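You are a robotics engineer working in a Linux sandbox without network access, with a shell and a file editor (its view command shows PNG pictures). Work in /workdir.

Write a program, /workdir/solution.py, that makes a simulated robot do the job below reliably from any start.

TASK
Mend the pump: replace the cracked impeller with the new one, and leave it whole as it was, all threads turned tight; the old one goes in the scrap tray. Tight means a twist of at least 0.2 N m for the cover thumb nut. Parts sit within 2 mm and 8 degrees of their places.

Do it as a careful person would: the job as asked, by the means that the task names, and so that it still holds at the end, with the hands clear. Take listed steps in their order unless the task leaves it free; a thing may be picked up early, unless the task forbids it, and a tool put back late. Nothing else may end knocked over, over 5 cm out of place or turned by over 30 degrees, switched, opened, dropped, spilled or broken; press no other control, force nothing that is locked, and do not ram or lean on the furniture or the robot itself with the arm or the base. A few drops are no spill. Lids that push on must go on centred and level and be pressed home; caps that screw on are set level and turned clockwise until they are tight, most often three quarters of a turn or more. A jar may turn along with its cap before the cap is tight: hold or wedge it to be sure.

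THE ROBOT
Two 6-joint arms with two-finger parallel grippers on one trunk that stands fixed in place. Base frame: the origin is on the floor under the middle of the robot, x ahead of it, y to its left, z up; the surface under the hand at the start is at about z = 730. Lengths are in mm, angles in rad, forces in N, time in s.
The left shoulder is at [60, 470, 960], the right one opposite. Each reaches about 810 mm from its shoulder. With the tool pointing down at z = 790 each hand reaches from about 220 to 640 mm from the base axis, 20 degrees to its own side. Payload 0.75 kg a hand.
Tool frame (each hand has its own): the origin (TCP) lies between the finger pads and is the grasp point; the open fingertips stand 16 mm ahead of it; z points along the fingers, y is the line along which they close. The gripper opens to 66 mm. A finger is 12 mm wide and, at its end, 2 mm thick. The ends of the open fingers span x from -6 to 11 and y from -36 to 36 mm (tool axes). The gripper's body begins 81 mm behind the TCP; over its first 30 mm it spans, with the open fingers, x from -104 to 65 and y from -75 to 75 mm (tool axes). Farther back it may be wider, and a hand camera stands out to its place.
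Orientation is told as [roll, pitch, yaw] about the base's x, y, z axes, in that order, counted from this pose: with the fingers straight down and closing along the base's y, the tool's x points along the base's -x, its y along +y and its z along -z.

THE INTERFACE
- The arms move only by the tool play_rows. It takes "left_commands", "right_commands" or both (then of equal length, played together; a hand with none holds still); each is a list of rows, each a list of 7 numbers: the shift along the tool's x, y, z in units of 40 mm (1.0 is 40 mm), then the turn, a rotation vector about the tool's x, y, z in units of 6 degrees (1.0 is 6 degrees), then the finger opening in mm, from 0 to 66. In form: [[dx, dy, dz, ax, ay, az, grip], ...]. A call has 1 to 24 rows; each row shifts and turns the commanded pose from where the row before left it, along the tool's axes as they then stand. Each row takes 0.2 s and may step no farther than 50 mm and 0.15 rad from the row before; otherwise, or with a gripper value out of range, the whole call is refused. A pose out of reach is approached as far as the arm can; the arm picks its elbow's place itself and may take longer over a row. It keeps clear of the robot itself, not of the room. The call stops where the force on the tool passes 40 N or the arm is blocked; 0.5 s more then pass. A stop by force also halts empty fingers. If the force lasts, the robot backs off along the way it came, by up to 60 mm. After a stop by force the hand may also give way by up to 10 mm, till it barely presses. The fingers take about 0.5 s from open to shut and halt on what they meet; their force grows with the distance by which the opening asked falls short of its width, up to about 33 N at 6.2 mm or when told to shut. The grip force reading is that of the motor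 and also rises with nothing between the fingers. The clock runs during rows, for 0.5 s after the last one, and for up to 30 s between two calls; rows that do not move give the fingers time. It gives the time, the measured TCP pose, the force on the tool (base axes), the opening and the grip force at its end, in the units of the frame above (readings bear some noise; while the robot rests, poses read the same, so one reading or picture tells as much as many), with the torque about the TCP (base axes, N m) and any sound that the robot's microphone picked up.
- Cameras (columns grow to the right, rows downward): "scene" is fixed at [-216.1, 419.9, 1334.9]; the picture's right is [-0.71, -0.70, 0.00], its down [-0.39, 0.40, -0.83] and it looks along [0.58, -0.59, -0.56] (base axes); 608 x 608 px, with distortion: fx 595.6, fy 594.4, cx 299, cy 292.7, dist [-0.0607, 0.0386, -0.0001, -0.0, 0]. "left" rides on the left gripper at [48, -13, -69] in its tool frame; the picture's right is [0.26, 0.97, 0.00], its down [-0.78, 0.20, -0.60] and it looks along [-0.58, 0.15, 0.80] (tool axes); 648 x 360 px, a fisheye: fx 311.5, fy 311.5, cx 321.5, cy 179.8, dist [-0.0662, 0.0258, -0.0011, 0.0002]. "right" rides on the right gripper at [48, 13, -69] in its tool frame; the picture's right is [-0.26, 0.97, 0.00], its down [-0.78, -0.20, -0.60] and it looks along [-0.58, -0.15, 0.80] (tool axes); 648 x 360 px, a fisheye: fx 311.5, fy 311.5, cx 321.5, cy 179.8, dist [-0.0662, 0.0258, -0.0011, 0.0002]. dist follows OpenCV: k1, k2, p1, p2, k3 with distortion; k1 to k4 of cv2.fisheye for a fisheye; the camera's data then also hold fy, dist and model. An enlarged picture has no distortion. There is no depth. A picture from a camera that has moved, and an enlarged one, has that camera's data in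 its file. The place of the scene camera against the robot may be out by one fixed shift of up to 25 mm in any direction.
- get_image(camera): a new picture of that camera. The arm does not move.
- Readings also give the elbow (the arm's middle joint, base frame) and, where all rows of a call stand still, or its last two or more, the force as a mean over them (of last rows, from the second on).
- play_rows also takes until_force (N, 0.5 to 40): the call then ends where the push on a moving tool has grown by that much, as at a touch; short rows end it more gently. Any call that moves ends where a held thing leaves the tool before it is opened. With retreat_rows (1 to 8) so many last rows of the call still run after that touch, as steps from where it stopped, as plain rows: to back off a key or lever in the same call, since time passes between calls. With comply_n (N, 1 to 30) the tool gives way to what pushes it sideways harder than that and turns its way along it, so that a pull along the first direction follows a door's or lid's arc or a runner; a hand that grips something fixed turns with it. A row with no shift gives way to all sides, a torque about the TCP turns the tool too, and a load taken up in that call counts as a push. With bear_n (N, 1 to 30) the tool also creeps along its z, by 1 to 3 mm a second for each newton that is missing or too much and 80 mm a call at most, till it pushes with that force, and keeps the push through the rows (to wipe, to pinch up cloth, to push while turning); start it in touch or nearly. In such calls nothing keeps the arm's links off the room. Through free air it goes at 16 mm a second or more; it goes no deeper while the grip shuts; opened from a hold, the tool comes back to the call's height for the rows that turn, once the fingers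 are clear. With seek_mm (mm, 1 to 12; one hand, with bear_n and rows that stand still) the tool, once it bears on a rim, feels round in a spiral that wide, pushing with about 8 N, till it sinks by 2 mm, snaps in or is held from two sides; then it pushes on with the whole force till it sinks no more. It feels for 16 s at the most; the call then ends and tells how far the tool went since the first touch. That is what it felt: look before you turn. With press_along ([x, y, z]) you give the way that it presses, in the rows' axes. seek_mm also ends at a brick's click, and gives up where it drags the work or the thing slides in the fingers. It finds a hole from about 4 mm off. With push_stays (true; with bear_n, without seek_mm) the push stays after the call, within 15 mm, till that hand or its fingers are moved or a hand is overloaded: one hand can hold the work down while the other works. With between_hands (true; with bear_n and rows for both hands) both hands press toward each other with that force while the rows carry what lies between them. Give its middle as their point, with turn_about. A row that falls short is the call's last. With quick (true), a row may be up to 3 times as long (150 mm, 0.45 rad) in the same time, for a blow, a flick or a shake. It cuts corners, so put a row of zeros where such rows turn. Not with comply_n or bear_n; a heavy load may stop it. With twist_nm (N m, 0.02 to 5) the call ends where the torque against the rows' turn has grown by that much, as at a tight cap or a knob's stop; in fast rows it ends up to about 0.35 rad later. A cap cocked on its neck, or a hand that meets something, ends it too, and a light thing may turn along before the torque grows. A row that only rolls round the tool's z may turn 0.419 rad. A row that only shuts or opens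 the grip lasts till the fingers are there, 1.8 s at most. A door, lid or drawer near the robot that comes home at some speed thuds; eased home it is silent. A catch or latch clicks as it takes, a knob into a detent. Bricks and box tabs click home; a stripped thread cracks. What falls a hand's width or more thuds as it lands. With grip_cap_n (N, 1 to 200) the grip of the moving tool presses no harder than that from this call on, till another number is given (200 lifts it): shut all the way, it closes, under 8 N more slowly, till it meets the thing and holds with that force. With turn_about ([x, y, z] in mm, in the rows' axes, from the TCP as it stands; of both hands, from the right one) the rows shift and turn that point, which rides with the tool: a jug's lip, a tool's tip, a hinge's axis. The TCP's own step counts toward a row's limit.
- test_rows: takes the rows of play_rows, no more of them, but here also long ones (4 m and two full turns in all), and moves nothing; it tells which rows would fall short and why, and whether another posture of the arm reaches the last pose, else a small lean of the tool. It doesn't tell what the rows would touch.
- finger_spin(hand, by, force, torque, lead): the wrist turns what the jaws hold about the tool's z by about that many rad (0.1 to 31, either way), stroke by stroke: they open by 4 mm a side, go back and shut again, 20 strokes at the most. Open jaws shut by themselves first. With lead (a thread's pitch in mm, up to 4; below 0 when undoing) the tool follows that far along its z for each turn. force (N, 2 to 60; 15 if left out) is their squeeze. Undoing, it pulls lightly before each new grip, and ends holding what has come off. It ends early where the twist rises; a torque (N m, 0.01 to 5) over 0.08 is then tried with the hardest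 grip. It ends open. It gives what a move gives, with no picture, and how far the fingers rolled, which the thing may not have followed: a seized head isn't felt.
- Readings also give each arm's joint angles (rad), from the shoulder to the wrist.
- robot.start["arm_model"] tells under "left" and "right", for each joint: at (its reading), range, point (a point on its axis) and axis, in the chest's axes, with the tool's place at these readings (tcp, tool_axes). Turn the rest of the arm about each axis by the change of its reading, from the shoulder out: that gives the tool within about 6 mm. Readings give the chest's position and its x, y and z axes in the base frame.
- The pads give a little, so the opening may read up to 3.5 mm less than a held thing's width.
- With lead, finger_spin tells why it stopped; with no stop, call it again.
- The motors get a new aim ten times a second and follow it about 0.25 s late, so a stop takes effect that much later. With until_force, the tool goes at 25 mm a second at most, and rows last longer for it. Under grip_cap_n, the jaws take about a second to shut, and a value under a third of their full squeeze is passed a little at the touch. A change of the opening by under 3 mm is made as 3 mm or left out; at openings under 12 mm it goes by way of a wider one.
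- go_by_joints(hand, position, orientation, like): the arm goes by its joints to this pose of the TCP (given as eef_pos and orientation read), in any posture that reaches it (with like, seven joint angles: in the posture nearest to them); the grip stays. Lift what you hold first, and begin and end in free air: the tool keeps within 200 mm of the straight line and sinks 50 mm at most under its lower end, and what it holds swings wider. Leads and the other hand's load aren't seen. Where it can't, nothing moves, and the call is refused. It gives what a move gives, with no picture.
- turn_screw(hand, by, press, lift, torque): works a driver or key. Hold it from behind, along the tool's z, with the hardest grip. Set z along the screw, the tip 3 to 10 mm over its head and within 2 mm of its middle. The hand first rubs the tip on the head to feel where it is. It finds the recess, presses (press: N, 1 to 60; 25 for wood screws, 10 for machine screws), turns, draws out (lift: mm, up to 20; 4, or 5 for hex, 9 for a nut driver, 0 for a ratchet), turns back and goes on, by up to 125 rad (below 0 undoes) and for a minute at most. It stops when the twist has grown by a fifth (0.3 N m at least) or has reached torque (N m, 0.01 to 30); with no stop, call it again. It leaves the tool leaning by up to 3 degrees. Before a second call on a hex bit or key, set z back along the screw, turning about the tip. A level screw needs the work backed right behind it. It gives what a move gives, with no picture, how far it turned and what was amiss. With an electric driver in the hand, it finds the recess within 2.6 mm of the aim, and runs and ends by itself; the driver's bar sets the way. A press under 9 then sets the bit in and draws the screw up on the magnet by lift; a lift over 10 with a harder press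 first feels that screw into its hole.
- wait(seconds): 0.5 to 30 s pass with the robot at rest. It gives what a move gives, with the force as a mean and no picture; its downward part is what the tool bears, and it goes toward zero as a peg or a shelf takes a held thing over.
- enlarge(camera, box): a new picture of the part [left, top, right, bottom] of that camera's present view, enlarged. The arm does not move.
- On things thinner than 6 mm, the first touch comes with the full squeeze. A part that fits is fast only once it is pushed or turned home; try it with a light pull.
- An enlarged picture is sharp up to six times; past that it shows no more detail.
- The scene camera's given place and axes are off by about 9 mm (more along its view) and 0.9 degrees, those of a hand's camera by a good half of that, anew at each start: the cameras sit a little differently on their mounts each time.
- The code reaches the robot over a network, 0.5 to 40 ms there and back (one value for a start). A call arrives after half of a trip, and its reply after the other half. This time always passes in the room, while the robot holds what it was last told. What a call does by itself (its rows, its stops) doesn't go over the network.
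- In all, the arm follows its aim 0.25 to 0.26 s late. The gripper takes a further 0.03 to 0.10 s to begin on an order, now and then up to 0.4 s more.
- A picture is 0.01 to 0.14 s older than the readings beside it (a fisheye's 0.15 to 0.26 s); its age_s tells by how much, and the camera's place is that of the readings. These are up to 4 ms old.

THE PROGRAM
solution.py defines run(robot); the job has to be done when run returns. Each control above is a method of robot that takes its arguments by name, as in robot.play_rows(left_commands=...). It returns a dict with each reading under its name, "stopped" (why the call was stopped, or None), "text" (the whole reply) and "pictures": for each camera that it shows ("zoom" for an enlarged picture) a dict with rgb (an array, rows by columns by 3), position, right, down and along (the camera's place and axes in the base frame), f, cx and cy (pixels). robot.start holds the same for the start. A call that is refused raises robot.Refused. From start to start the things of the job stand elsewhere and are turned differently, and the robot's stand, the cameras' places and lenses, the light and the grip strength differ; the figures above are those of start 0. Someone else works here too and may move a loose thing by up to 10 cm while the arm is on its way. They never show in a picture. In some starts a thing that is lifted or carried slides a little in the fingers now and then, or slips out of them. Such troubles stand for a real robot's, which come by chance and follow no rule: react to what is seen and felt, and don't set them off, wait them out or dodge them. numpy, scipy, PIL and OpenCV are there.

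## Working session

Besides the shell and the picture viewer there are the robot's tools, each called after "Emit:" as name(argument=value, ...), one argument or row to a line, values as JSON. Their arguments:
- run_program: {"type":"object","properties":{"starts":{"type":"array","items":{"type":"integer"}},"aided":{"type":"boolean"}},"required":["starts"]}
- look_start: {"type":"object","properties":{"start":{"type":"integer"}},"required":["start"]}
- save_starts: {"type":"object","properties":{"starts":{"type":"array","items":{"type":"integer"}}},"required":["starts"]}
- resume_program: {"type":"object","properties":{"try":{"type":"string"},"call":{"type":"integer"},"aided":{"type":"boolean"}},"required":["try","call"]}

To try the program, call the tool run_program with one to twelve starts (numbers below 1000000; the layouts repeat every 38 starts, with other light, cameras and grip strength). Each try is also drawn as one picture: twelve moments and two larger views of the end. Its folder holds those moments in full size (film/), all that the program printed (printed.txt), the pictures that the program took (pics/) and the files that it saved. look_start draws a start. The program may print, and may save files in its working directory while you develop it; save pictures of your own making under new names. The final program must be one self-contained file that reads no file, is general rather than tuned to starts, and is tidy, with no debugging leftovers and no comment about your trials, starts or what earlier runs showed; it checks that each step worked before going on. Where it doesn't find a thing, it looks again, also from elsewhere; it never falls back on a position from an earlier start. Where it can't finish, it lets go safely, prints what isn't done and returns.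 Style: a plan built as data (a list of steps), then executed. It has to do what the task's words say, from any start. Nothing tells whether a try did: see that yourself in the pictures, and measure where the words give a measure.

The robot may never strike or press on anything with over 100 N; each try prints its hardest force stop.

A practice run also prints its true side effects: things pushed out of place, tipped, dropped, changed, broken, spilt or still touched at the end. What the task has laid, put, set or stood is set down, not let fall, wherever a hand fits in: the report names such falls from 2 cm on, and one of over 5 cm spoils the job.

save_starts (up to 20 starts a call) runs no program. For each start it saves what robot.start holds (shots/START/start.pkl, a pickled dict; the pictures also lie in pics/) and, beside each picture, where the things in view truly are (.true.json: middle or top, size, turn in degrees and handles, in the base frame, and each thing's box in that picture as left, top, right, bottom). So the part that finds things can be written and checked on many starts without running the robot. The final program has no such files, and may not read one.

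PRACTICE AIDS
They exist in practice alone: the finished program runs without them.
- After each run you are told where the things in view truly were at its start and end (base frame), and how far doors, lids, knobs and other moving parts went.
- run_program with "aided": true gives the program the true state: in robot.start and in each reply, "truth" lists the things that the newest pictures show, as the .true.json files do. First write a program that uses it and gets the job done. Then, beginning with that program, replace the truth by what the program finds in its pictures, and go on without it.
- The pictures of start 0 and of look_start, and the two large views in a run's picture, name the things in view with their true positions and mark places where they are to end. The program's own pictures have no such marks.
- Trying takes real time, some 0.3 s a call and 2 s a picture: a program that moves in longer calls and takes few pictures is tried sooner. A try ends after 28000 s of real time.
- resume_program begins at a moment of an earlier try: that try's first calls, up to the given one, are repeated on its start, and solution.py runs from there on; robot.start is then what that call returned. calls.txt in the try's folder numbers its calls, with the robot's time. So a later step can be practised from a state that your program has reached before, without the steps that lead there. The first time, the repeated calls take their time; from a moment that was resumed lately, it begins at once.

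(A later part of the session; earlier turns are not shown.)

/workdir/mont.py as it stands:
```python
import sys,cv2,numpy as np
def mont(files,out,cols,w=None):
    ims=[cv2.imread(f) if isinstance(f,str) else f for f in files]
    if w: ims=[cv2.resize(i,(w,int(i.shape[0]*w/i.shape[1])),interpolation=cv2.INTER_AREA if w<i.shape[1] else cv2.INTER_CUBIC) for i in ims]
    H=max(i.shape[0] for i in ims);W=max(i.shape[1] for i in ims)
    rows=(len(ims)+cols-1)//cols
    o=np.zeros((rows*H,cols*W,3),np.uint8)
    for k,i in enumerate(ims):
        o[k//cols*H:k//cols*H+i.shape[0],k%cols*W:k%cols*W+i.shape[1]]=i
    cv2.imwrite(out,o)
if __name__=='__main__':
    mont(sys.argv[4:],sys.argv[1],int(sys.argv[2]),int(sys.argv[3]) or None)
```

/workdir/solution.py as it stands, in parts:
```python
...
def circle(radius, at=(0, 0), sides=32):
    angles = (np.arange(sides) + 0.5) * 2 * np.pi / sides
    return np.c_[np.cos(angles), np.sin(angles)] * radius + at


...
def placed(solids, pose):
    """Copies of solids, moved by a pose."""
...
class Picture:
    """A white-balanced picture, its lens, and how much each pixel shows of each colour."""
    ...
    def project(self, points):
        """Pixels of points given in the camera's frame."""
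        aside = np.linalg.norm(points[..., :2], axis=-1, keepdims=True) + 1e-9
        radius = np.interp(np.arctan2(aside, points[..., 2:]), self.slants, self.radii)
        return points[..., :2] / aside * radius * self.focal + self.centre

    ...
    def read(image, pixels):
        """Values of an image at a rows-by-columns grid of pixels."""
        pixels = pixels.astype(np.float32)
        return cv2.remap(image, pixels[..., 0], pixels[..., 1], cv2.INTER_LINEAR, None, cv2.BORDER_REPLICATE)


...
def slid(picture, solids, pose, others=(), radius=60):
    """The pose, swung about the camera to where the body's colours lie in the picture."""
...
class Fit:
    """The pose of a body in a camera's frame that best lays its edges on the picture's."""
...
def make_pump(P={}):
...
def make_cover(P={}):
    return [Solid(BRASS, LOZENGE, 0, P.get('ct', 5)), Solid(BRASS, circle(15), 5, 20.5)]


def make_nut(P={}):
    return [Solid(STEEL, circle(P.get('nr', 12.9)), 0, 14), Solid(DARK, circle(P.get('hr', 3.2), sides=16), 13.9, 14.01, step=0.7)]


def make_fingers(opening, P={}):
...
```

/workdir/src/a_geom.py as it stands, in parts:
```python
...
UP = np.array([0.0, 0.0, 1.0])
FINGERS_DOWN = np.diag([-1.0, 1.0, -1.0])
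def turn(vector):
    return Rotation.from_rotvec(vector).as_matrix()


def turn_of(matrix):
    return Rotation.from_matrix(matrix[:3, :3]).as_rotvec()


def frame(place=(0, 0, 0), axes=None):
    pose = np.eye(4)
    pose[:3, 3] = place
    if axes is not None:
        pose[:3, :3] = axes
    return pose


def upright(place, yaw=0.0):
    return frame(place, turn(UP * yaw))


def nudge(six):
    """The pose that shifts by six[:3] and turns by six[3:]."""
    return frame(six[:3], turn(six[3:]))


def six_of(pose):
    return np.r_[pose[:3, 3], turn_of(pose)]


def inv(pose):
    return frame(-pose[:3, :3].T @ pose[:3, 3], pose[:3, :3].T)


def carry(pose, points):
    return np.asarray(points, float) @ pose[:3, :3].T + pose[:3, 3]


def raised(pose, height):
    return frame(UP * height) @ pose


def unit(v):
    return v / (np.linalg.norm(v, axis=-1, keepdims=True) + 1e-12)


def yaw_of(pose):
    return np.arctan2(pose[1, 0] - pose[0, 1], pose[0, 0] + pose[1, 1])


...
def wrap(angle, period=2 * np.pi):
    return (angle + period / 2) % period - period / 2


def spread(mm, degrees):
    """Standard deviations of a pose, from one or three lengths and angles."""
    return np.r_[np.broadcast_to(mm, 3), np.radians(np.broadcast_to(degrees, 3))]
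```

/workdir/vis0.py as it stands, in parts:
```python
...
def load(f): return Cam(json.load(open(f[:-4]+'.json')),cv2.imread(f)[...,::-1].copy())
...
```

View /workdir/v/m.png

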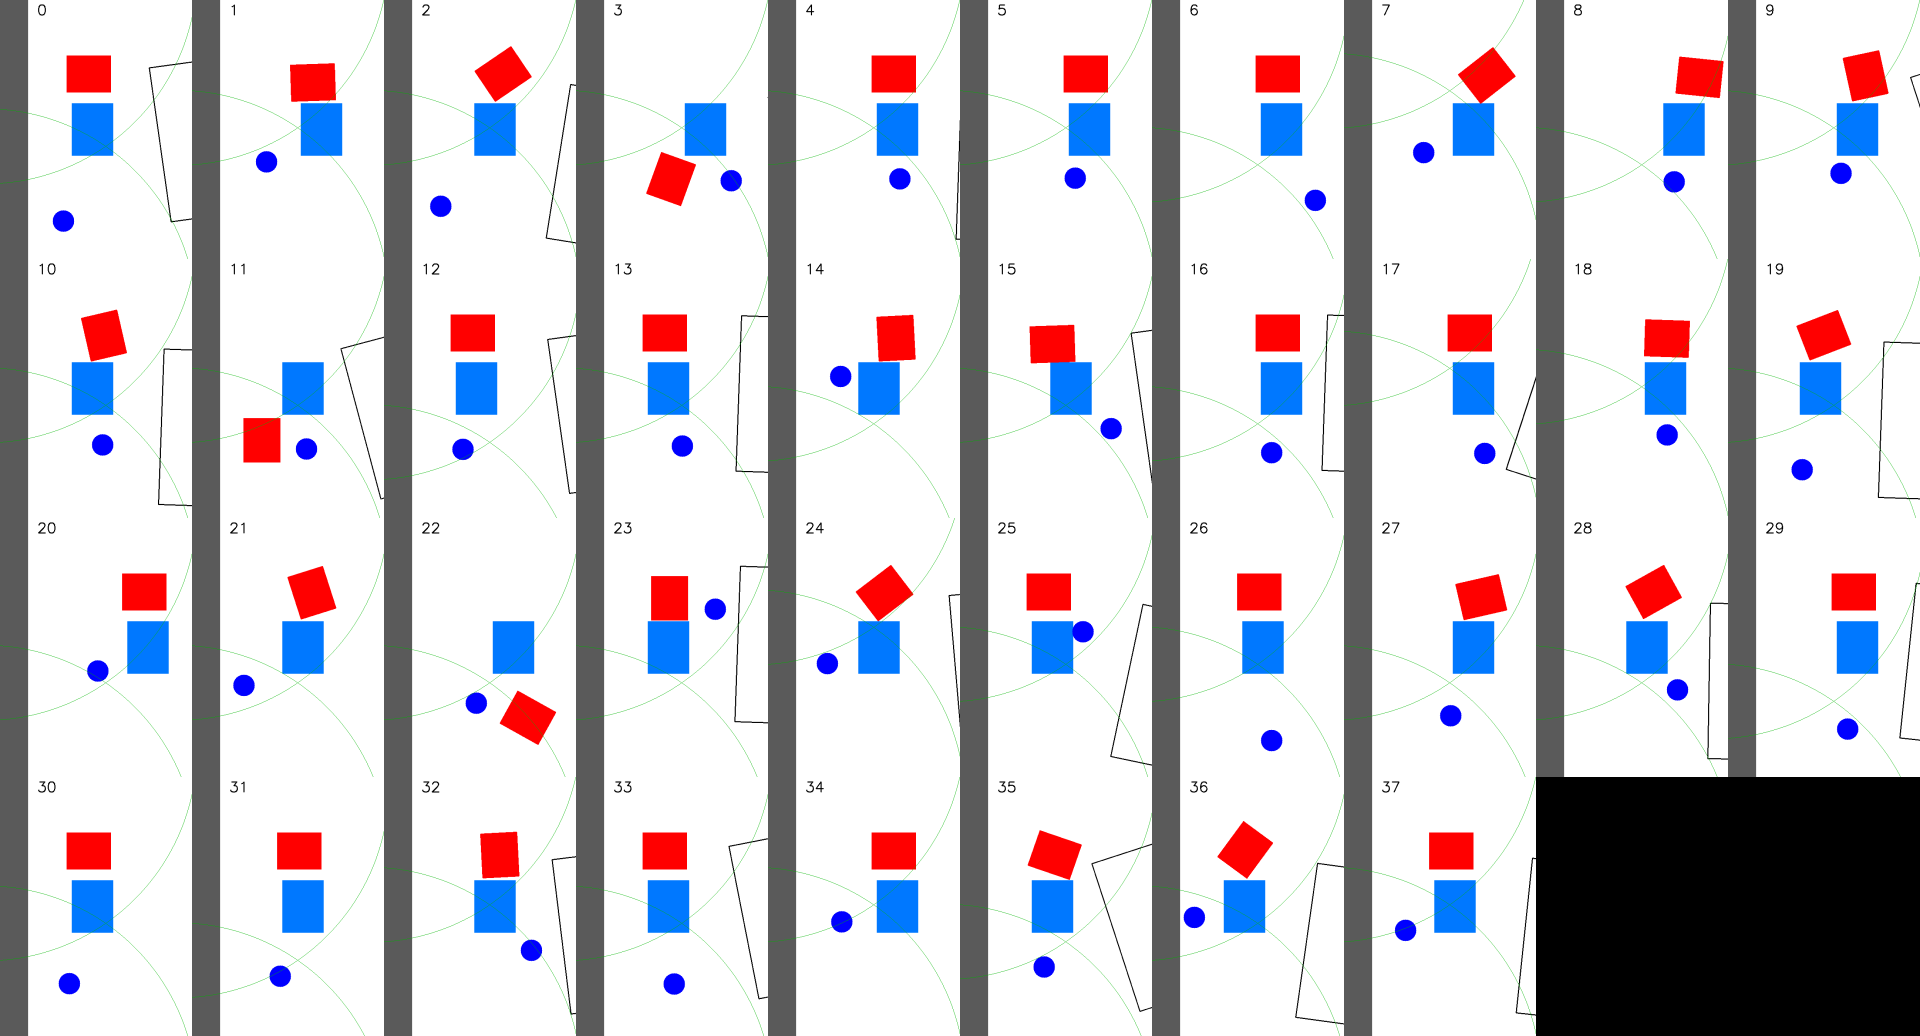

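```bash
cd /workdir && cat > src/e_arm.py <<'EOF'
# ---------------------------------------------------------------- the arms

MOVING_JOINTS = [0, 1, 3, 4, 5, 6]
LAGS = np.array([[-4, -35, -5, -3, -4, -3], [4, 10, 11, 3, 3, 3]]) / 1000   # by joint, turning either way
NEGLIGIBLE = np.array([0.6, 1.5, 1.5, 1.5, 1.5, 3]) / 1000


class Trouble(Exception):
    """A step didn't work."""


class Arm:
    """One arm: its kinematics, what its camera has shown of their errors, and its moves."""

    def __init__(self, robot, name):
        self.robot, self.name = robot, name
        model, chest = robot.start["arm_model"][name], np.array(robot.start["chest position"])
        self.rest = np.array(model["at"])[MOVING_JOINTS]
        self.pivots = np.array(model["point"])[MOVING_JOINTS] + chest
        self.axes = unit(np.array(model["axis"])[MOVING_JOINTS])
        self.tool = frame(model["tcp"] + chest, Rotation.from_matrix(np.transpose(model["tool_axes"])).as_matrix())
        self.lags, self.grip, self.held, self.hold = LAGS.copy(), 66.0, None, None
        self.note(robot.start)
        self.command = self.seen_from = self.reading
        self.mount = inv(self.reading) @ Picture(robot.start["pictures"][name]).pose
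        self.errors = np.zeros(18)
        self.doubt = np.diag(np.r_[np.radians([0.4, 0.7, 0.7, 2, 2, 3]), spread(7, 0.4), spread(0.5, 0.3)] ** 2)

    def note(self, reply):
        self.reply = reply
        axes = Rotation.from_euler("xyz", reply[self.name + "_orientation"]).as_matrix() @ FINGERS_DOWN
        self.reading = frame(reply[self.name + "_eef_pos"], axes)
        self.joints = self.solve(self.reading, np.array(reply[self.name + "_joint angles"])[MOVING_JOINTS])
        self.opening = reply[self.name + "_opening"]
        self.force = np.array(reply[self.name + "_ft_force"])
        self.twist = reply[self.name + "_moment"][2]
        return reply

    def forward(self, joints):
        """The tool's pose at these joint angles, and its Jacobian."""
        pose, axes, pivots = np.eye(4), [], []
        for axis, pivot, turned in zip(self.axes, self.pivots, turn(self.axes * (joints - self.rest)[:, None])):
            axes.append(pose[:3, :3] @ axis)
            pivots.append(carry(pose, pivot))
            pose = pose @ frame(pivot - turned @ pivot, turned)
        pose = pose @ self.tool
        return pose, np.c_[np.cross(axes, pose[:3, 3] - pivots), axes].T

    def solve(self, goal, joints):
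        for _ in range(40):
            pose, jacobian = self.forward(joints)
            step = np.linalg.solve(jacobian, np.r_[goal[:3, 3] - pose[:3, 3], turn_of(goal @ inv(pose))])
            joints = joints + step * min(1, 0.3 / (np.abs(step).max() + 1e-12))
            joints[2] = max(joints[2], 0.2)
            if np.abs(step).max() < 1e-6:
                break
        return joints

    def true_pose(self, joints, errors=None):
        """Where the tool really is: errors are joint offsets, a shift of the base, and a local rest."""
        errors = self.errors if errors is None else errors
        return nudge(errors[6:12]) @ self.forward(joints + errors[:6])[0] @ nudge(errors[12:])

    def true_joints(self, goal, near=None):
        goal = inv(self.base) @ goal @ inv(nudge(self.errors[12:]))
        if near is None:
            yaw = yaw_of(goal @ frame(axes=FINGERS_DOWN)) - self.azimuth(wrist_of(goal))
            near = np.array([-self.azimuth(wrist_of(goal)), 0.5, 1.2, 0, 1.4, wrap(yaw)])
        return self.solve(goal, near + self.errors[:6]) - self.errors[:6]

    @property
    def base(self):
        return nudge(self.errors[6:12])

    @property
    def pose(self):
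        return self.true_pose(self.joints)

    @property
    def camera(self):
        return self.pose @ self.mount

    @property
    def lag(self):
        """How far each joint's command lies beyond the joint."""
        return self.solve(self.command, self.joints) - self.joints

    def azimuth(self, place):
        return np.arctan2(place[1] - self.pivots[1, 1], place[0] - self.pivots[1, 0])

    def stretch(self, pose):
        """How far the wrist has to be from the shoulder."""
        return np.linalg.norm(wrist_of(pose) - carry(self.base, self.pivots[1]))

    # ---- seeing

    def look(self):
        return Picture(self.robot.get_image(camera=self.name)["pictures"][self.name])

    def fingers(self):
        """The fingers as a body in the camera's frame."""
        return make_fingers(self.opening), inv(self.mount)

    def find_mount(self, picture):
        """Place the camera on the hand by the fingers in its picture."""
        solids, guess = self.fingers()
        fit = Fit(picture, solids, guess, spread(5, 0.4), about=inv(guess), reaches=(30, 20, 10, 5, 3, 2))
        if fit.good:
            self.mount = inv(fit.pose)
        return fit.good

    def camera_slopes(self):
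        """How the camera's pose depends on the errors; their local part fades with travel."""
        gone = six_of(inv(self.seen_from) @ self.reading)
        kept = np.exp(-(np.linalg.norm(gone[:3]) + 100 * np.linalg.norm(gone[3:]) + 10) / 150)
        fade = np.r_[np.ones(12), np.full(6, kept)]
        self.seen_from, self.errors = self.reading, self.errors * fade
        fresh = np.r_[np.zeros(12), spread(0.7, 0.25) ** 2] * (1 - fade ** 2)
        self.doubt = self.doubt * np.outer(fade, fade) + np.diag(fresh)
        back = inv(self.camera)
        return np.stack([six_of(back @ self.true_pose(self.joints, self.errors + step) @ self.mount) / 1e-4
                         for step in np.eye(18) * 1e-4], 1)

    def locate(self, picture, solids, pose, others):
        """Correct the arm's errors by a fixed body of known pose in its camera's picture."""
        slopes = self.camera_slopes()
        guess, doubt = inv(self.camera) @ pose, slopes @ self.doubt @ slopes.T
        if np.trace(doubt[3:, 3:]) > np.radians(1.5) ** 2:
            fit = Fit(picture, solids, guess, doubt, others, inv(guess), (14, 10, 8, 5, 3, 2),
                      slid(picture, solids, guess, others))
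        else:
            fit = Fit(picture, solids, guess, doubt, others, inv(guess))
        if fit.good:
            gain = self.doubt @ slopes.T @ np.linalg.inv(doubt)
            self.errors = self.errors + gain @ six_of(guess @ inv(fit.pose))
            self.doubt = self.doubt - gain @ (doubt - fit.doubt) @ gain.T
        return fit

    # ---- moving

    def play(self, poses, grips=None, **options):
        """Command these poses, a row each; tell whether they ran to their end."""
        for k in range(0, len(poses), 24):
            rows = []
            for n, pose in enumerate(poses[k:k + 24], k):
                step = six_of(inv(self.command) @ pose)
                self.command, self.grip = pose, float(grips[n]) if grips else self.grip
                rows.append([*np.round(step / spread(40, 6), 6).tolist(), self.grip])
            if self.note(self.robot.play_rows(**{self.name + "_commands": rows}, **options))["stopped"]:
                say('STOP', self.reply["stopped"])
                self.command = self.reading
                return False
        return True

    def line(self, start, end, stride=40):
        """Poses on a straight way between two sets of joint angles."""
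        a, b = self.forward(start)[0], self.forward(end)[0]
        count = int(max(np.linalg.norm(b[:3, 3] - a[:3, 3]) / stride, np.linalg.norm(turn_of(inv(a) @ b)) / 0.14)) + 1
        while True:
            poses = [frame(a[:3, 3] + (b[:3, 3] - a[:3, 3]) * k, self.forward(start + (end - start) * k)[0][:3, :3])
                     for k in np.linspace(0, 1, count + 1)]
            if all(np.linalg.norm(turn_of(inv(p) @ q)) < 0.145 for p, q in zip(poses, poses[1:])):
                return poses[1:]
            count += 1

    def shift(self, change, stride=40, eager=1.0, free=True, **options):
        """Change the joints by so much along a straight line, first taking up their friction."""
        before, lag, ways = self.joints, self.lag, (change > 0).astype(int)
        short = self.lags[ways, range(6)] - lag
        taut = before + lag + eager * short * (short * change > 0 if eager < 1 else change != 0)
        poses = self.line(before + lag, taut) + self.line(taut, taut + change, stride)
        done = self.play(poses + poses[-1:], **options)
        if done and free:
            surprise = (self.lag - self.lags[ways, range(6)]) * ((self.joints - before) * np.sign(change) > 0.004)
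            self.lags += 0.45 * surprise
            self.lags[ways, range(6)] += 0.2 * surprise
        return done

    def step(self, goal, **options):
        change = self.true_joints(goal) - self.joints
        return self.shift(np.where(np.abs(change) < NEGLIGIBLE, 0, change), **options)

    def miss(self, goal, point):
        """How far a point of the tool, and the tool's turn, are from the goal's."""
        return np.r_[carry(goal, point) - carry(self.pose, point), turn_of(goal @ inv(self.pose))]

    def settle(self, goal, within, point=(0, 0, 12), tries=6):
        """Trim the pose, by the joints that follow best, till it is within these bounds of the goal."""
        for count in range(tries + 1):
            miss = self.miss(goal, point)
            if np.all(np.abs(miss) < within) or count == tries:
                say('   settled', count, miss[:3], np.degrees(miss[3:]))
                return np.abs(miss / within).max()
            jacobian = self.forward(self.joints)[1]
            jacobian[:3] += np.cross(jacobian[3:].T, self.pose[:3, :3] @ point).T
            for joints in ([0, 2, 3, 4, 5], [0, 1, 2, 3, 4, 5]):
                change, part = np.zeros(6), jacobian[:, joints] / within[:, None]
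                change[joints] = np.linalg.solve(part.T @ part + 200 * np.eye(len(joints)), part.T @ (miss / within))
                if np.all(np.abs(miss - jacobian @ change) < 0.6 * within):
                    break
            self.shift(np.where(np.abs(change) < NEGLIGIBLE / 2, 0, 0.8 * change), eager=0.6)

    def squeeze(self, opening):
        """Take the tension out of the joints, then move the fingers."""
        poses = self.line(self.joints + self.lag, self.joints + self.lags.mean(0))
        return self.play(poses + poses[-1:], [self.grip] * len(poses) + [opening])

    def swing(self, centre, angle, **options):
        """Turn the hand about the upright through a point."""
        if self.pose[2, 2] < -np.cos(0.06):
            count = int(abs(angle) / 0.41) + 1
            return self.play([self.command @ upright((0, 0, 0), -angle * (k + 1) / count) for k in range(count)],
                             **options)
        count = int(abs(angle) / 0.13) + 1
        joints, lag, poses = self.joints, self.lag, []
        for k in range(count):
            goal = upright(centre, angle * (k + 1) / count) @ frame(-centre) @ self.pose
            change = self.true_joints(goal, joints) - joints
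            joints, lag = joints + change, np.clip(lag + 3 * change, *self.lags)
            poses.append(self.forward(joints + lag)[0])
        return self.play(poses, **options)


EOF
cat >> src/a_geom.py <<'EOF'
def pointing_down(place, yaw, lean=0.0):
    """A tool pose with the fingers down, or leaning forward about their closing line."""
    return frame(place, turn(UP * yaw) @ turn([0, -lean, 0]) @ FINGERS_DOWN)


def wrist_of(tool):
    return carry(tool, (0, 0, -200))


EOF
cat > devtools.py <<'EOF'
import pickle, time, os, glob, json
np.set_printoptions(precision=2,suppress=True,linewidth=200)
_out=None; _spy=None
def say(*a):
    global _out
    if _out is None: _out=open('dev.txt','w')
    print(f'[{_spy.n} {_spy.t:.0f}s]' if _spy else '',*[round(x,2) if isinstance(x,float) else x for x in a],file=_out,flush=True)
def _raw(f):
    d=json.load(open(f[:-4]+'.json')); d['rgb']=cv2.imread(f)[...,::-1].copy(); return d
class Spy:
    """Logs calls; with replay=(folder, n) the first n calls are answered from that run's log."""
    def __init__(s,robot,replay=None):
        global _spy
        _spy=s; s._r=robot; s.Refused=robot.Refused; s.n=0; s.t=0; s.old=[]; s.f=open('log.pkl','wb')
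        if replay:
            f=open(f'/workdir/runs/{replay[0]}/log.pkl','rb')
            s.old=[pickle.load(f) for _ in range(replay[1]+1)]
            s.start=s._replay('start')
        else:
            s.start=robot.start; s._add('start',{},robot.start)
    def _replay(s,name):
        e=s.old.pop(0); assert e['name']==name,(e['n'],e['name'],name)
        pickle.dump(e,s.f); s.f.flush(); r=dict(e['r']); s.t=r.get('time_s',s.t)
        r['pictures']={k:dict(v,rgb=cv2.imdecode(v['rgb'],1)) for k,v in e['pics'].items()}
        s.kw=e['kw']
        return r
    def _add(s,name,kw,r):
        rr={k:v for k,v in r.items() if k!='pictures'}; s.t=r.get('time_s',s.t)
        pics={k:dict(v,rgb=cv2.imencode('.png',v['rgb'])[1]) for k,v in (r.get('pictures') or {}).items()}
        pickle.dump(dict(n=s.n,name=name,kw=kw,r=rr,pics=pics),s.f); s.f.flush()
    def __getattr__(s,name):
        def f(**kw):
            s.n+=1
            if s.old: return s._replay(name)
            r=getattr(s._r,name)(**kw); s._add(name,kw,r); return r
        return f
def draw(p,fits,name,sc=2):
    if _spy.old: return
    im=cv2.resize(np.clip(p.rgb[...,::-1]*170,0,255).astype(np.uint8),None,fx=sc,fy=sc,interpolation=cv2.INTER_CUBIC)
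    for f in fits:
        if not hasattr(f,'misses'): continue
        px=p.project(carry(f.pose,f.edges.points))
        for q,m,c in zip(px,f.misses,f.clear):
            cv2.circle(im,tuple(np.round(((q+.5)*sc-.5)*16).astype(int)),16,(0,255,0) if c>.25 and abs(m)<1.2 else (255,0,255),-1,cv2.LINE_AA,4)
    cv2.putText(im,f'{_spy.n} {name}',(10,30),0,1,(0,255,255),2)
    cv2.imwrite(f'fit{_spy.n:04d}_{name.replace(" ","_")}.jpg',im)
def brief(a):
    r,h=a.reply,a.name
    return f"F={r[h+'_ft_force']} M={r[h+'_moment']} open={r[h+'_opening']} ff={r[h+'_finger_force']} lag={(a.lag*1000).round()}"
EOF
cat > x3.py <<'EOF'
PAD=np.array([0.4,0,11.])
def run(robot):
    robot=Spy(robot)
    T={t['name']:t for t in robot.start['truth']}
    W=frame((*T['pump cover']['centre'][:2],730))
    M=make_pump()+placed(make_cover(),frame((0,0,80)))
    L,R=Arm(robot,'left'),Arm(robot,'right')
    for a in(L,R): a.find_mount(Picture(robot.start['pictures'][a.name]))
    R.step(pointing_down((280,-380,1050),0))
    a=L; a.grip=44
    def loc(M):
        p=a.look(); before=a.pose; f=a.locate(p,M,W,[a.fingers()]); draw(p,[f],'loc')
        d=six_of(inv(before)@a.pose); say('loc',round(f.support,2),int(f.seen),d[:3],np.degrees(d[3:])); return p
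    def st(tag): say(tag,'nut in tool',carry(inv(a.pose),nut),'roll',a.joints[5],brief(a))
    def at(h,y): return pointing_down(nut+UP*h,az+y)@frame(-PAD)
    for side in(1,-1):
        M2=M+sum([placed(make_nut(),frame((0,s*54,85))) for s in((-1,1) if side==1 else(-1,))],[])
        nut=carry(W,(0,54*side,92)); az=a.azimuth(nut)
        if side==1: a.step(pointing_down(carry(W,(0,0,190))-50*np.array([np.cos(az),np.sin(az),0]),az)); loc(M2)
        a.step(at(50,-1)); loc(M2)
        a.step(at(25,-2.8)); loc(M2)
        g=at(0,-2.8); a.step(g,stride=10); a.settle(g,spread((.8,.8,1.2),1)); st('at')
        turns=0
        for stroke in range(8):
            a.squeeze(0); st('shut')
            a.swing(nut,5.6); turns+=5.6/6.283; st(f'rolled {turns:.2f}')
            if stroke==7: break
            a.squeeze(36); a.swing(nut,-5.6)
            a.settle(at(turns,-2.8),spread((1.5,1.5,2),1.5))
        a.step(raised(a.pose,8),stride=4,free=False); st('lifted')
        a.step(raised(a.pose,50),stride=10); st('lifted')
        nut=carry(W,(-100,95,7) if side==1 else (-95,20,7)); az=a.azimuth(nut); y=az*-1 if side==-1 else 0
        y=-az
        a.step(at(140,y)); a.step(at(25,y)); a.step(at(-2,y),stride=5,free=False); st('down'); a.squeeze(40); a.look(); a.step(at(140,y))
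    nut=carry(W,(0,0,93)); az=a.azimuth(nut); a.grip=50; PAD[0]=3
    a.step(at(60,0)); loc(M)
    for b in([204,0,444,240],): robot.enlarge(camera='left',box=b)
    a.step(at(30,0)); loc(M)
    g=at(0,0); a.step(g,stride=10); a.settle(g,spread((.8,.8,1.2),1)); a.squeeze(0); st('shut'); a.look()
    a.step(at(8,0),stride=3,free=False); st('up'); a.step(at(50,0),stride=10); st('up'); a.look()
    a.step(raised(a.pose,40)); a.look(); a.step(frame((-60,0,0))@a.pose); a.look(); a.step(frame((0,280,30))@a.pose); a.look()
    a=R; az=a.azimuth(W[:3,3]); rad=np.array([np.cos(az),np.sin(az),0]); O=make_pump()
    for back,h,lean in((70,200,0),(40,150,0),(10,130,0),(70,120,.3),(-10,150,-.2)):
        a.step(pointing_down(carry(W,(0,0,h))-back*rad,az,lean)); p=loc(O)
        c=p.project(carry(inv(a.camera),carry(W,(0,0,80))))
        robot.enlarge(camera='right',box=[int(c[0]-80),max(0,int(c[1]-80)),int(c[0]+80),max(0,int(c[1]-80))+160])
EOF
cat src/[a-e]_*.py devtools.py x3.py > solution.py; python3 -c "import solution"
```

```text
(no output)
```

Emit:
run_program(
  starts=[0],
  aided=true,
)

```text
start 0: the program crashed; ended at 235 s after 140 calls; force stops 0; side effects: pump cover is still touched; picture: runs/015_start0/film.png
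truly, at the start (base frame, mm): new impeller middle [271.0, -202.0, 752.0], turned 128.0 degrees; pump cover middle [350.0, 45.0, 821.0], turned -90.0 degrees; cover thumb nut middle [350.0, 99.0, 822.0], turned -90.0 degrees; cover thumb nut middle [350.0, -9.0, 822.0], turned -90.0 degrees; pump scrap top [340.0, 195.0, 734.0], turned -90.0 degrees; scrap tray middle [340.0, 195.0, 741.0], turned -90.0 degrees; leaflet middle [639.0, 18.0, 856.0], turned -82.0 degrees; black lead boot middle [425.0, -381.0, 754.0], turned 0.0 degrees; black coil lead middle [540.0, -381.0, 752.0]
truly, at the end (base frame, mm): new impeller middle [271.0, -202.0, 752.0], turned 128.0 degrees; pump cover middle [287.0, 324.0, 935.0], turned -90.0 degrees; cover thumb nut middle [251.0, 138.0, 737.0], turned -153.0 degrees; cover thumb nut middle [254.0, 65.0, 737.0], turned -146.0 degrees; cracked impeller middle [350.0, 45.0, 804.0], turned -90.0 degrees; pump scrap top [340.0, 195.0, 734.0], turned -90.0 degrees; scrap tray middle [340.0, 195.0, 741.0], turned -90.0 degrees; leaflet middle [639.0, 18.0, 856.0], turned -82.0 degrees; black lead boot middle [425.0, -381.0, 754.0], turned 0.0 degrees; black coil lead middle [540.0, -381.0, 752.0]; red lead boot middle [425.0, -443.0, 754.0], turned 0.0 degrees
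Traceback (most recent call last):
  File "solution.py", line 697, in run
    robot.enlarge(camera='right',box=[int(c[0]-80),max(0,int(c[1]-80)),int(c[0]+80),max(0,int(c[1]-80))+160])
    ~~~~~~~~~~~~~^^^^^^^^^^^^^^^^^^^^^^^^^^^^^^^^^^^^^^^^^^^^^^^^^^^^^^^^^^^^^^^^^^^^^^^^^^^^^^^^^^^^^^^^^^^^
  File "solution.py", line 637, in f
    r=getattr(s._r,name)(**kw); s._add(name,kw,r); return r
Refused: 404 is not a number from 0 to 360
```

```bash
cd /workdir; cat runs/015_start0/dev.txt | cut -c1-190 | grep -v shut | head -150; ls runs/015_start0/pics | grep png | tr '\n' ' '
```

```text
[3 5s] loc 0.75 435 [-2.71 -5.07 -4.53] [ 0.85 -1.69 -3.99]
[5 9s] loc 0.78 586 [-0.24 -1.02  1.03] [0.11 0.16 0.09]
[7 12s] loc 0.63 343 [-0.24  1.01  0.4 ] [ 0.3  -0.13  0.09]
[11 18s]    settled 3 [0.27 0.5  0.81] [ 0.03 -0.08 -0.02]
[11 18s] at nut in tool [ 0.35 -0.56 10.19] roll -2.88 F=[-2.9, 3.5, 0.6] M=[0.17, 0.07, -0.01] open=43.9 ff=0.0 lag=[ 2.  5. -2.  2. -1.  3.]
[13 22s] rolled 0.89 nut in tool [-0.07  0.04 11.1 ] roll 2.71 F=[0.3, -0.6, -1.3] M=[0.32, -0.13, -0.05] open=24.8 ff=33.5 lag=[ -0. -14.   7.   4.  -9.  17.]
[16 28s]    settled 1 [-0.47 -0.2   0.49] [0.07 0.12 0.89]
[18 33s] rolled 1.78 nut in tool [ 0.18 -0.08 12.31] roll 2.69 F=[1.3, -2.1, -0.8] M=[0.17, 0.01, 0.02] open=24.5 ff=33.6 lag=[ -2. -15.   8.   3.  -8.  13.]
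[20 37s]    settled 0 [-1.23  0.62  0.46] [0.15 0.43 1.35]
[22 42s] rolled 2.67 nut in tool [-0.5   0.32 12.82] roll 2.69 F=[-0.1, -1.5, 0.0] M=[0.19, -0.05, -0.01] open=24.1 ff=33.1 lag=[ -2. -14.   4.   2.  -4.  12.]
[24 46s]    settled 0 [-1.09  0.73  0.53] [0.17 0.83 1.35]
[26 51s] rolled 3.57 nut in tool [-1.32  0.08 13.45] roll 2.69 F=[-1.2, -1.2, 0.1] M=[0.05, -0.02, 0.01] open=24.5 ff=33.5 lag=[ -2. -14.   5.   1.  -1.  12.]
[29 56s]    settled 1 [-0.79  0.33  0.62] [0.18 0.82 1.07]
[31 61s] rolled 4.46 nut in tool [-0.12  0.34 14.35] roll 2.7 F=[2.9, -3.6, -0.2] M=[0.2, -0.09, 0.0] open=24.8 ff=33.5 lag=[ -1. -13.   4.   2.  -1.  16.]
[34 66s]    settled 1 [0.47 0.07 0.41] [0.39 0.45 1.06]
[36 71s] rolled 5.35 nut in tool [ 0.51  0.27 15.35] roll 2.69 F=[1.7, -1.7, 0.2] M=[0.04, -0.27, -0.03] open=24.1 ff=32.9 lag=[ -0. -15.   7.   5.  -3.  15.]
[39 76s]    settled 1 [-0.48 -0.03  0.59] [0.39 0.73 0.89]
[41 81s] rolled 6.24 nut in tool [ 0.38  0.52 16.27] roll 2.7 F=[1.5, -2.2, -0.1] M=[0.02, -0.08, -0.05] open=24.8 ff=33.1 lag=[ -0. -13.   3.   2.  -0.  14.]
[43 85s]    settled 0 [-1.36  0.1   0.75] [0.54 1.13 1.46]
[45 90s] rolled 7.13 nut in tool [-0.02  0.39 16.98] roll 2.69 F=[-0.8, 0.1, -0.9] M=[-0.02, -0.06, -0.04] open=24.8 ff=32.7 lag=[ -2. -13.   4.   2.  -3.  16.]
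[46 91s] lifted nut in tool [-1.02  1.31 28.1 ] roll 2.7 F=[0.0, 0.7, -5.0] M=[-0.1, -0.13, -0.03] open=24.8 ff=32.6 lag=[ -1. -31.  -3.  -0.   2.   7.]
[47 93s] lifted nut in tool [-3.72  3.54 80.49] roll 2.7 F=[-1.2, 1.3, -5.4] M=[-0.11, -0.16, -0.01] open=24.8 ff=32.7 lag=[  0. -35.   3.  -1.  -1.   1.]
[50 101s] down nut in tool [ 2.29 -0.05 10.29] roll 0.97 F=[-4.7, 8.4, 10.2] M=[0.16, 0.12, -0.06] open=24.8 ff=33.4 lag=[ -0.  16.   2.  10. -21.  -5.]
[55 108s] loc 0.58 288 [-0.44 -1.04  0.1 ] [-0.35 -0.26 -0.06]
[57 111s] loc 0.75 394 [ 0.73  0.26 -0.93] [-0.08  0.39 -0.07]
[58 113s]    settled 0 [-0.24 -0.12 -0.52] [-0.14 -0.3   0.41]
[58 113s] at nut in tool [ 0.29  0.24 11.52] roll -2.88 F=[0.4, -0.6, 1.2] M=[0.18, 0.06, 0.02] open=39.8 ff=0.0 lag=[  3.   1.  20.   5. -16.   1.]
[60 117s] rolled 0.89 nut in tool [ 0.38 -0.22 12.11] roll 2.7 F=[-4.1, 6.8, -0.8] M=[-0.18, 0.0, -0.03] open=24.5 ff=33.1 lag=[ -1. -15.  11.   3. -11.  15.]
[62 122s]    settled 0 [-1.17  0.81 -1.25] [ 0.02 -0.13  0.76]
[64 126s] rolled 1.78 nut in tool [-0.69 -0.18 13.95] roll 2.69 F=[-3.5, 4.3, 0.1] M=[-0.13, 0.05, -0.05] open=24.8 ff=33.4 lag=[ -2. -11.   5.   3.  -7.  15.]
[67 132s]    settled 1 [-0.45 -0.53  0.27] [-0.18 -0.25  0.7 ]
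[69 136s] rolled 2.67 nut in tool [ 0.16 -0.07 13.21] roll 2.69 F=[-4.5, 6.6, -0.1] M=[-0.09, -0.05, -0.06] open=24.5 ff=33.4 lag=[ -1. -17.  16.   2. -15.  16.]
[72 142s]    settled 1 [-0.72 -0.05 -0.33] [-0.22 -0.37  0.76]
[74 147s] rolled 3.57 nut in tool [ 0.11 -0.1  15.1 ] roll 2.7 F=[-2.2, 4.2, 3.0] M=[-0.17, 0.05, -0.02] open=24.5 ff=33.3 lag=[ -2. -14.  12.   5. -14.  14.]
[76 151s]    settled 0 [-1.46  1.2  -1.78] [ 0.02 -0.13  0.65]
[78 156s] rolled 4.46 nut in tool [-2.25 -0.5  17.15] roll 2.7 F=[-6.9, 11.2, -0.8] M=[-0.05, 0.05, -0.03] open=24.5 ff=32.5 lag=[ -4. -16.  13.   3. -13.  13.]
[81 161s]    settled 1 [-0.86  0.56 -0.27] [-0.18 -0.11  0.25]
[83 166s] rolled 5.35 nut in tool [-0.56 -0.34 16.11] roll 2.7 F=[-8.2, 11.9, -0.1] M=[-0.06, 0.13, -0.03] open=24.5 ff=33.8 lag=[ -1. -17.  11.   2. -17.  15.]
[86 171s]    settled 1 [-0.93  0.23  0.04] [-0.3  -0.31  0.31]
[88 176s] rolled 6.24 nut in tool [-0.49 -0.33 16.82] roll 2.71 F=[-3.7, 3.0, 0.5] M=[0.03, -0.06, -0.01] open=24.1 ff=32.9 lag=[ -2. -12.   2.   3.  -7.   9.]
[92 183s]    settled 2 [ 0.59 -0.32  0.26] [-0.54 -0.33  0.09]
[94 187s] rolled 7.13 nut in tool [ 0.82 -0.11 17.87] roll 2.71 F=[-3.2, 6.2, 0.7] M=[-0.12, -0.04, -0.01] open=24.8 ff=32.9 lag=[  1. -15.   8.   4. -14.  10.]
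[95 189s] lifted nut in tool [ 0.56 -0.51 20.77] roll 2.73 F=[-0.8, 0.7, -5.6] M=[-0.09, -0.14, -0.03] open=24.8 ff=33.1 lag=[  0. -37. -10.   4.   6.  -3.]
[96 191s] lifted nut in tool [ 0.06 -0.82 66.1 ] roll 2.72 F=[-1.0, 1.5, -5.4] M=[-0.1, -0.14, -0.01] open=24.8 ff=33.0 lag=[ -0. -35. -12.   3.   9.  -2.]
[99 198s] down nut in tool [ 0.87 -1.54 10.64] roll 1.05 F=[-1.2, 2.9, 10.0] M=[0.19, 0.07, 0.02] open=24.8 ff=33.0 lag=[ 4. 14.  3. 13. -5. -6.]
[104 204s] loc 0.92 218 [-0.83 -0.02  0.98] [ 0.19 -0.15 -0.11]
[107 205s] loc 0.92 199 [-0.36  0.07 -0.27] [0.04 0.09 0.07]
[113 213s]    settled 5 [-0.11  0.61 -0.39] [-0.36 -0.29 -0.01]
[116 215s] up nut in tool [ 2.7   0.21 11.5 ] roll -0.07 F=[6.1, -8.0, -6.5] M=[-0.25, -0.15, -0.09] open=29.2 ff=33.2 lag=[ -2. -47.  18.   3.  -2.  -1.]
[117 217s] up nut in tool [ 1.39  1.62 52.69] roll -0.07 F=[-0.4, 0.9, -7.3] M=[-0.16, -0.04, 0.04] open=29.2 ff=33.0 lag=[ -0. -48.   3.   6.  -4.  -2.]
[126 225s] loc 0.94 400 [-5.44  6.8  -2.41] [ 0.23 -2.11 -0.63]
[129 228s] loc 0.93 350 [0.38 0.29 1.54] [ 0.04  0.08 -0.08]
[132 229s] loc 0.8 273 [-0.37 -0.33  0.92] [-0.04 -0.05  0.01]
[135 231s] loc 0.91 360 [-1.46  0.55 -0.12] [-0.12  0.   -0.09]
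[139 234s] loc 0.93 391 [-0.54 -0.15 -0.27] [-0.1   0.07 -0.05]
000_left.png 000_right.png 000_scene.png 004_left.png 006_left.png 009_left.png 068_left.png 072_left.png 074_left.png 127_left.png 131_left.png 132_zoom.png 134_left.png 143_left.png 146_left.png 148_left.png 150_left.png 152_left.png 155_right.png 156_zoom.png 158_right.png 159_zoom.png 161_right.png 162_zoom.png 164_right.png 165_zoom.png 168_right.png 
```

```bash
cd /workdir/runs/015_start0/pics; python3 ../../../mont.py ../../../v/m.png 3 648 156_zoom.png 159_zoom.png 162_zoom.png 165_zoom.png 132_zoom.png;  python3 ../../../mont.py ../../../v/m1.png 3 648 143_left.png 146_left.png 148_left.png 150_left.png 155_right.png 161_right.png
```

```text
(no output)
```

View /workdir/v/m.png

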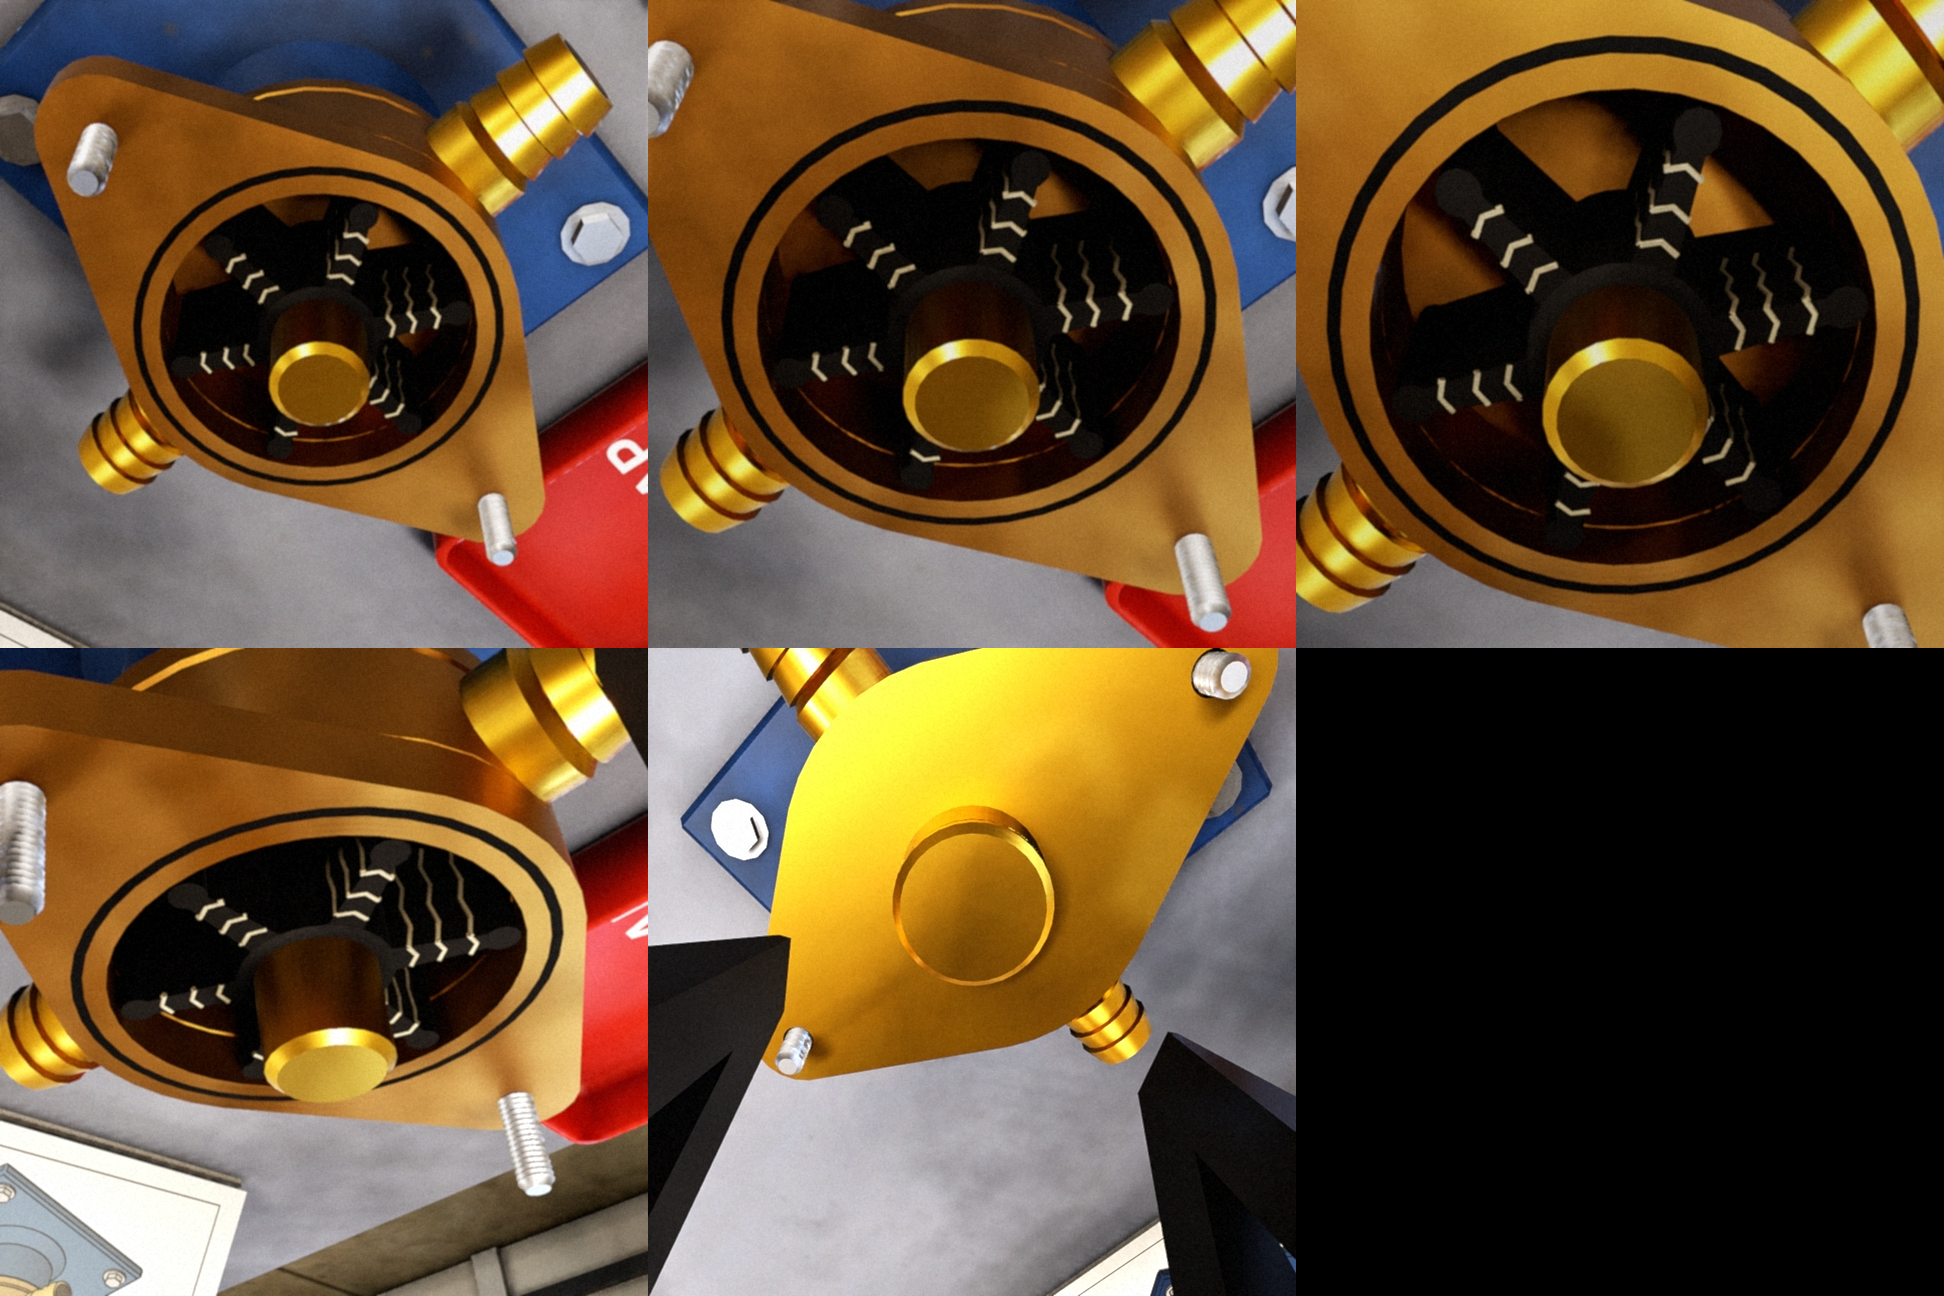

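View /workdir/v/m1.png

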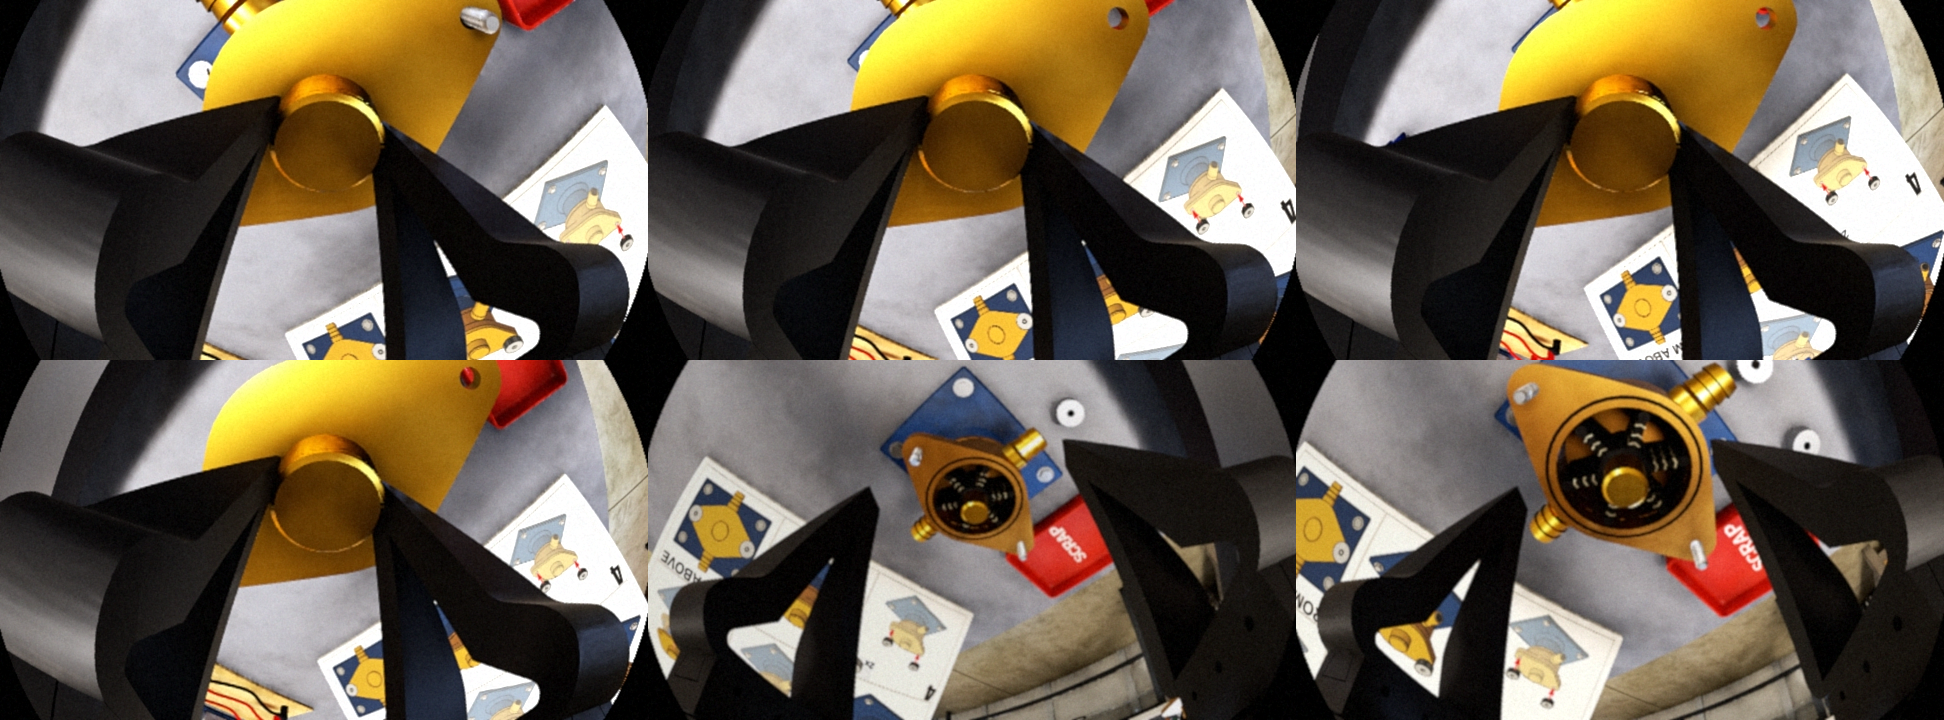

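```bash
cd /workdir && tail -3 runs/015_start0/calls.txt && python3 - <<'EOF'
s=open('x3.py').read()
s=s.replace("robot=Spy(robot)","robot=Spy(robot,('015_start0',139))")
s=s.replace("        robot.enlarge(camera='right',box=[int(c[0]-80),max(0,int(c[1]-80)),int(c[0]+80),max(0,int(c[1]-80))+160])\n","""        zoom(carry(W,(0,0,80)),80)
    a.grip=40; nut=carry(W,(0,0,87)); 
    a.step(at(35,0)); loc(O); g=at(0,0); a.step(g,stride=10); a.settle(g,spread((.8,.8,1.2),1)); a.squeeze(0); st('shut'); a.look()
    for h in(6,12,18,24,30,45):
        a.step(at(h,0),stride=3,free=h>6); st('up')
    a.look(); zoom(carry(a.pose,(0,0,20)),120)
    a.step(at(80,0)); a.look()
    nut=np.array([390,-100,765.]); az=a.azimuth(nut); a.step(at(130,0)); a.step(at(25,0)); a.step(at(-2,0),stride=5,free=False); st('down'); a.squeeze(40); a.step(at(50,0)); a.look(); zoom(nut,100); a.step(at(130,0))
    az=a.azimuth(W[:3,3])
    for back,h,lean,y in((40,150,0,0),(-20,130,0,0),(30,120,.2,0),(-35,130,0,1.57)):
        rad=np.array([np.cos(az+y),np.sin(az+y),0])
        a.step(pointing_down(carry(W,(0,0,h))-back*rad,az+y,lean)); p=loc(O)
        zoom(carry(W,(0,0,70)),60)
    nut=np.array([271,-202,765.]); az=a.azimuth(nut); a.grip=60
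    for back,h,lean,y in((0,130,0,0),(20,50,0,0),(-20,50,0,0),(0,50,0,1.2)):
        rad=np.array([np.cos(az+y),np.sin(az+y),0])
        a.step(pointing_down(nut+UP*h-back*rad,az+y,lean)); a.look(); zoom(nut-UP*10,90)
""")
s=s.replace("    def st(tag)","""    def zoom(point,half):
        p=Picture(robot.start['pictures'][a.name]); c=np.clip(p.project(carry(inv(a.camera),point)),half,p.size-half)
        robot.enlarge(camera=a.name,box=[int(c[0]-half),int(c[1]-half),int(c[0]+half),int(c[1]+half)])
    def st(tag)""")
open('x3.py','w').write(s)
EOF
cat src/[a-e]_*.py devtools.py x3.py > solution.py; python3 -c "import solution"
```

```text
137 233.6 s play_rows
138 234.3 s play_rows
139 234.4 s get_image
```

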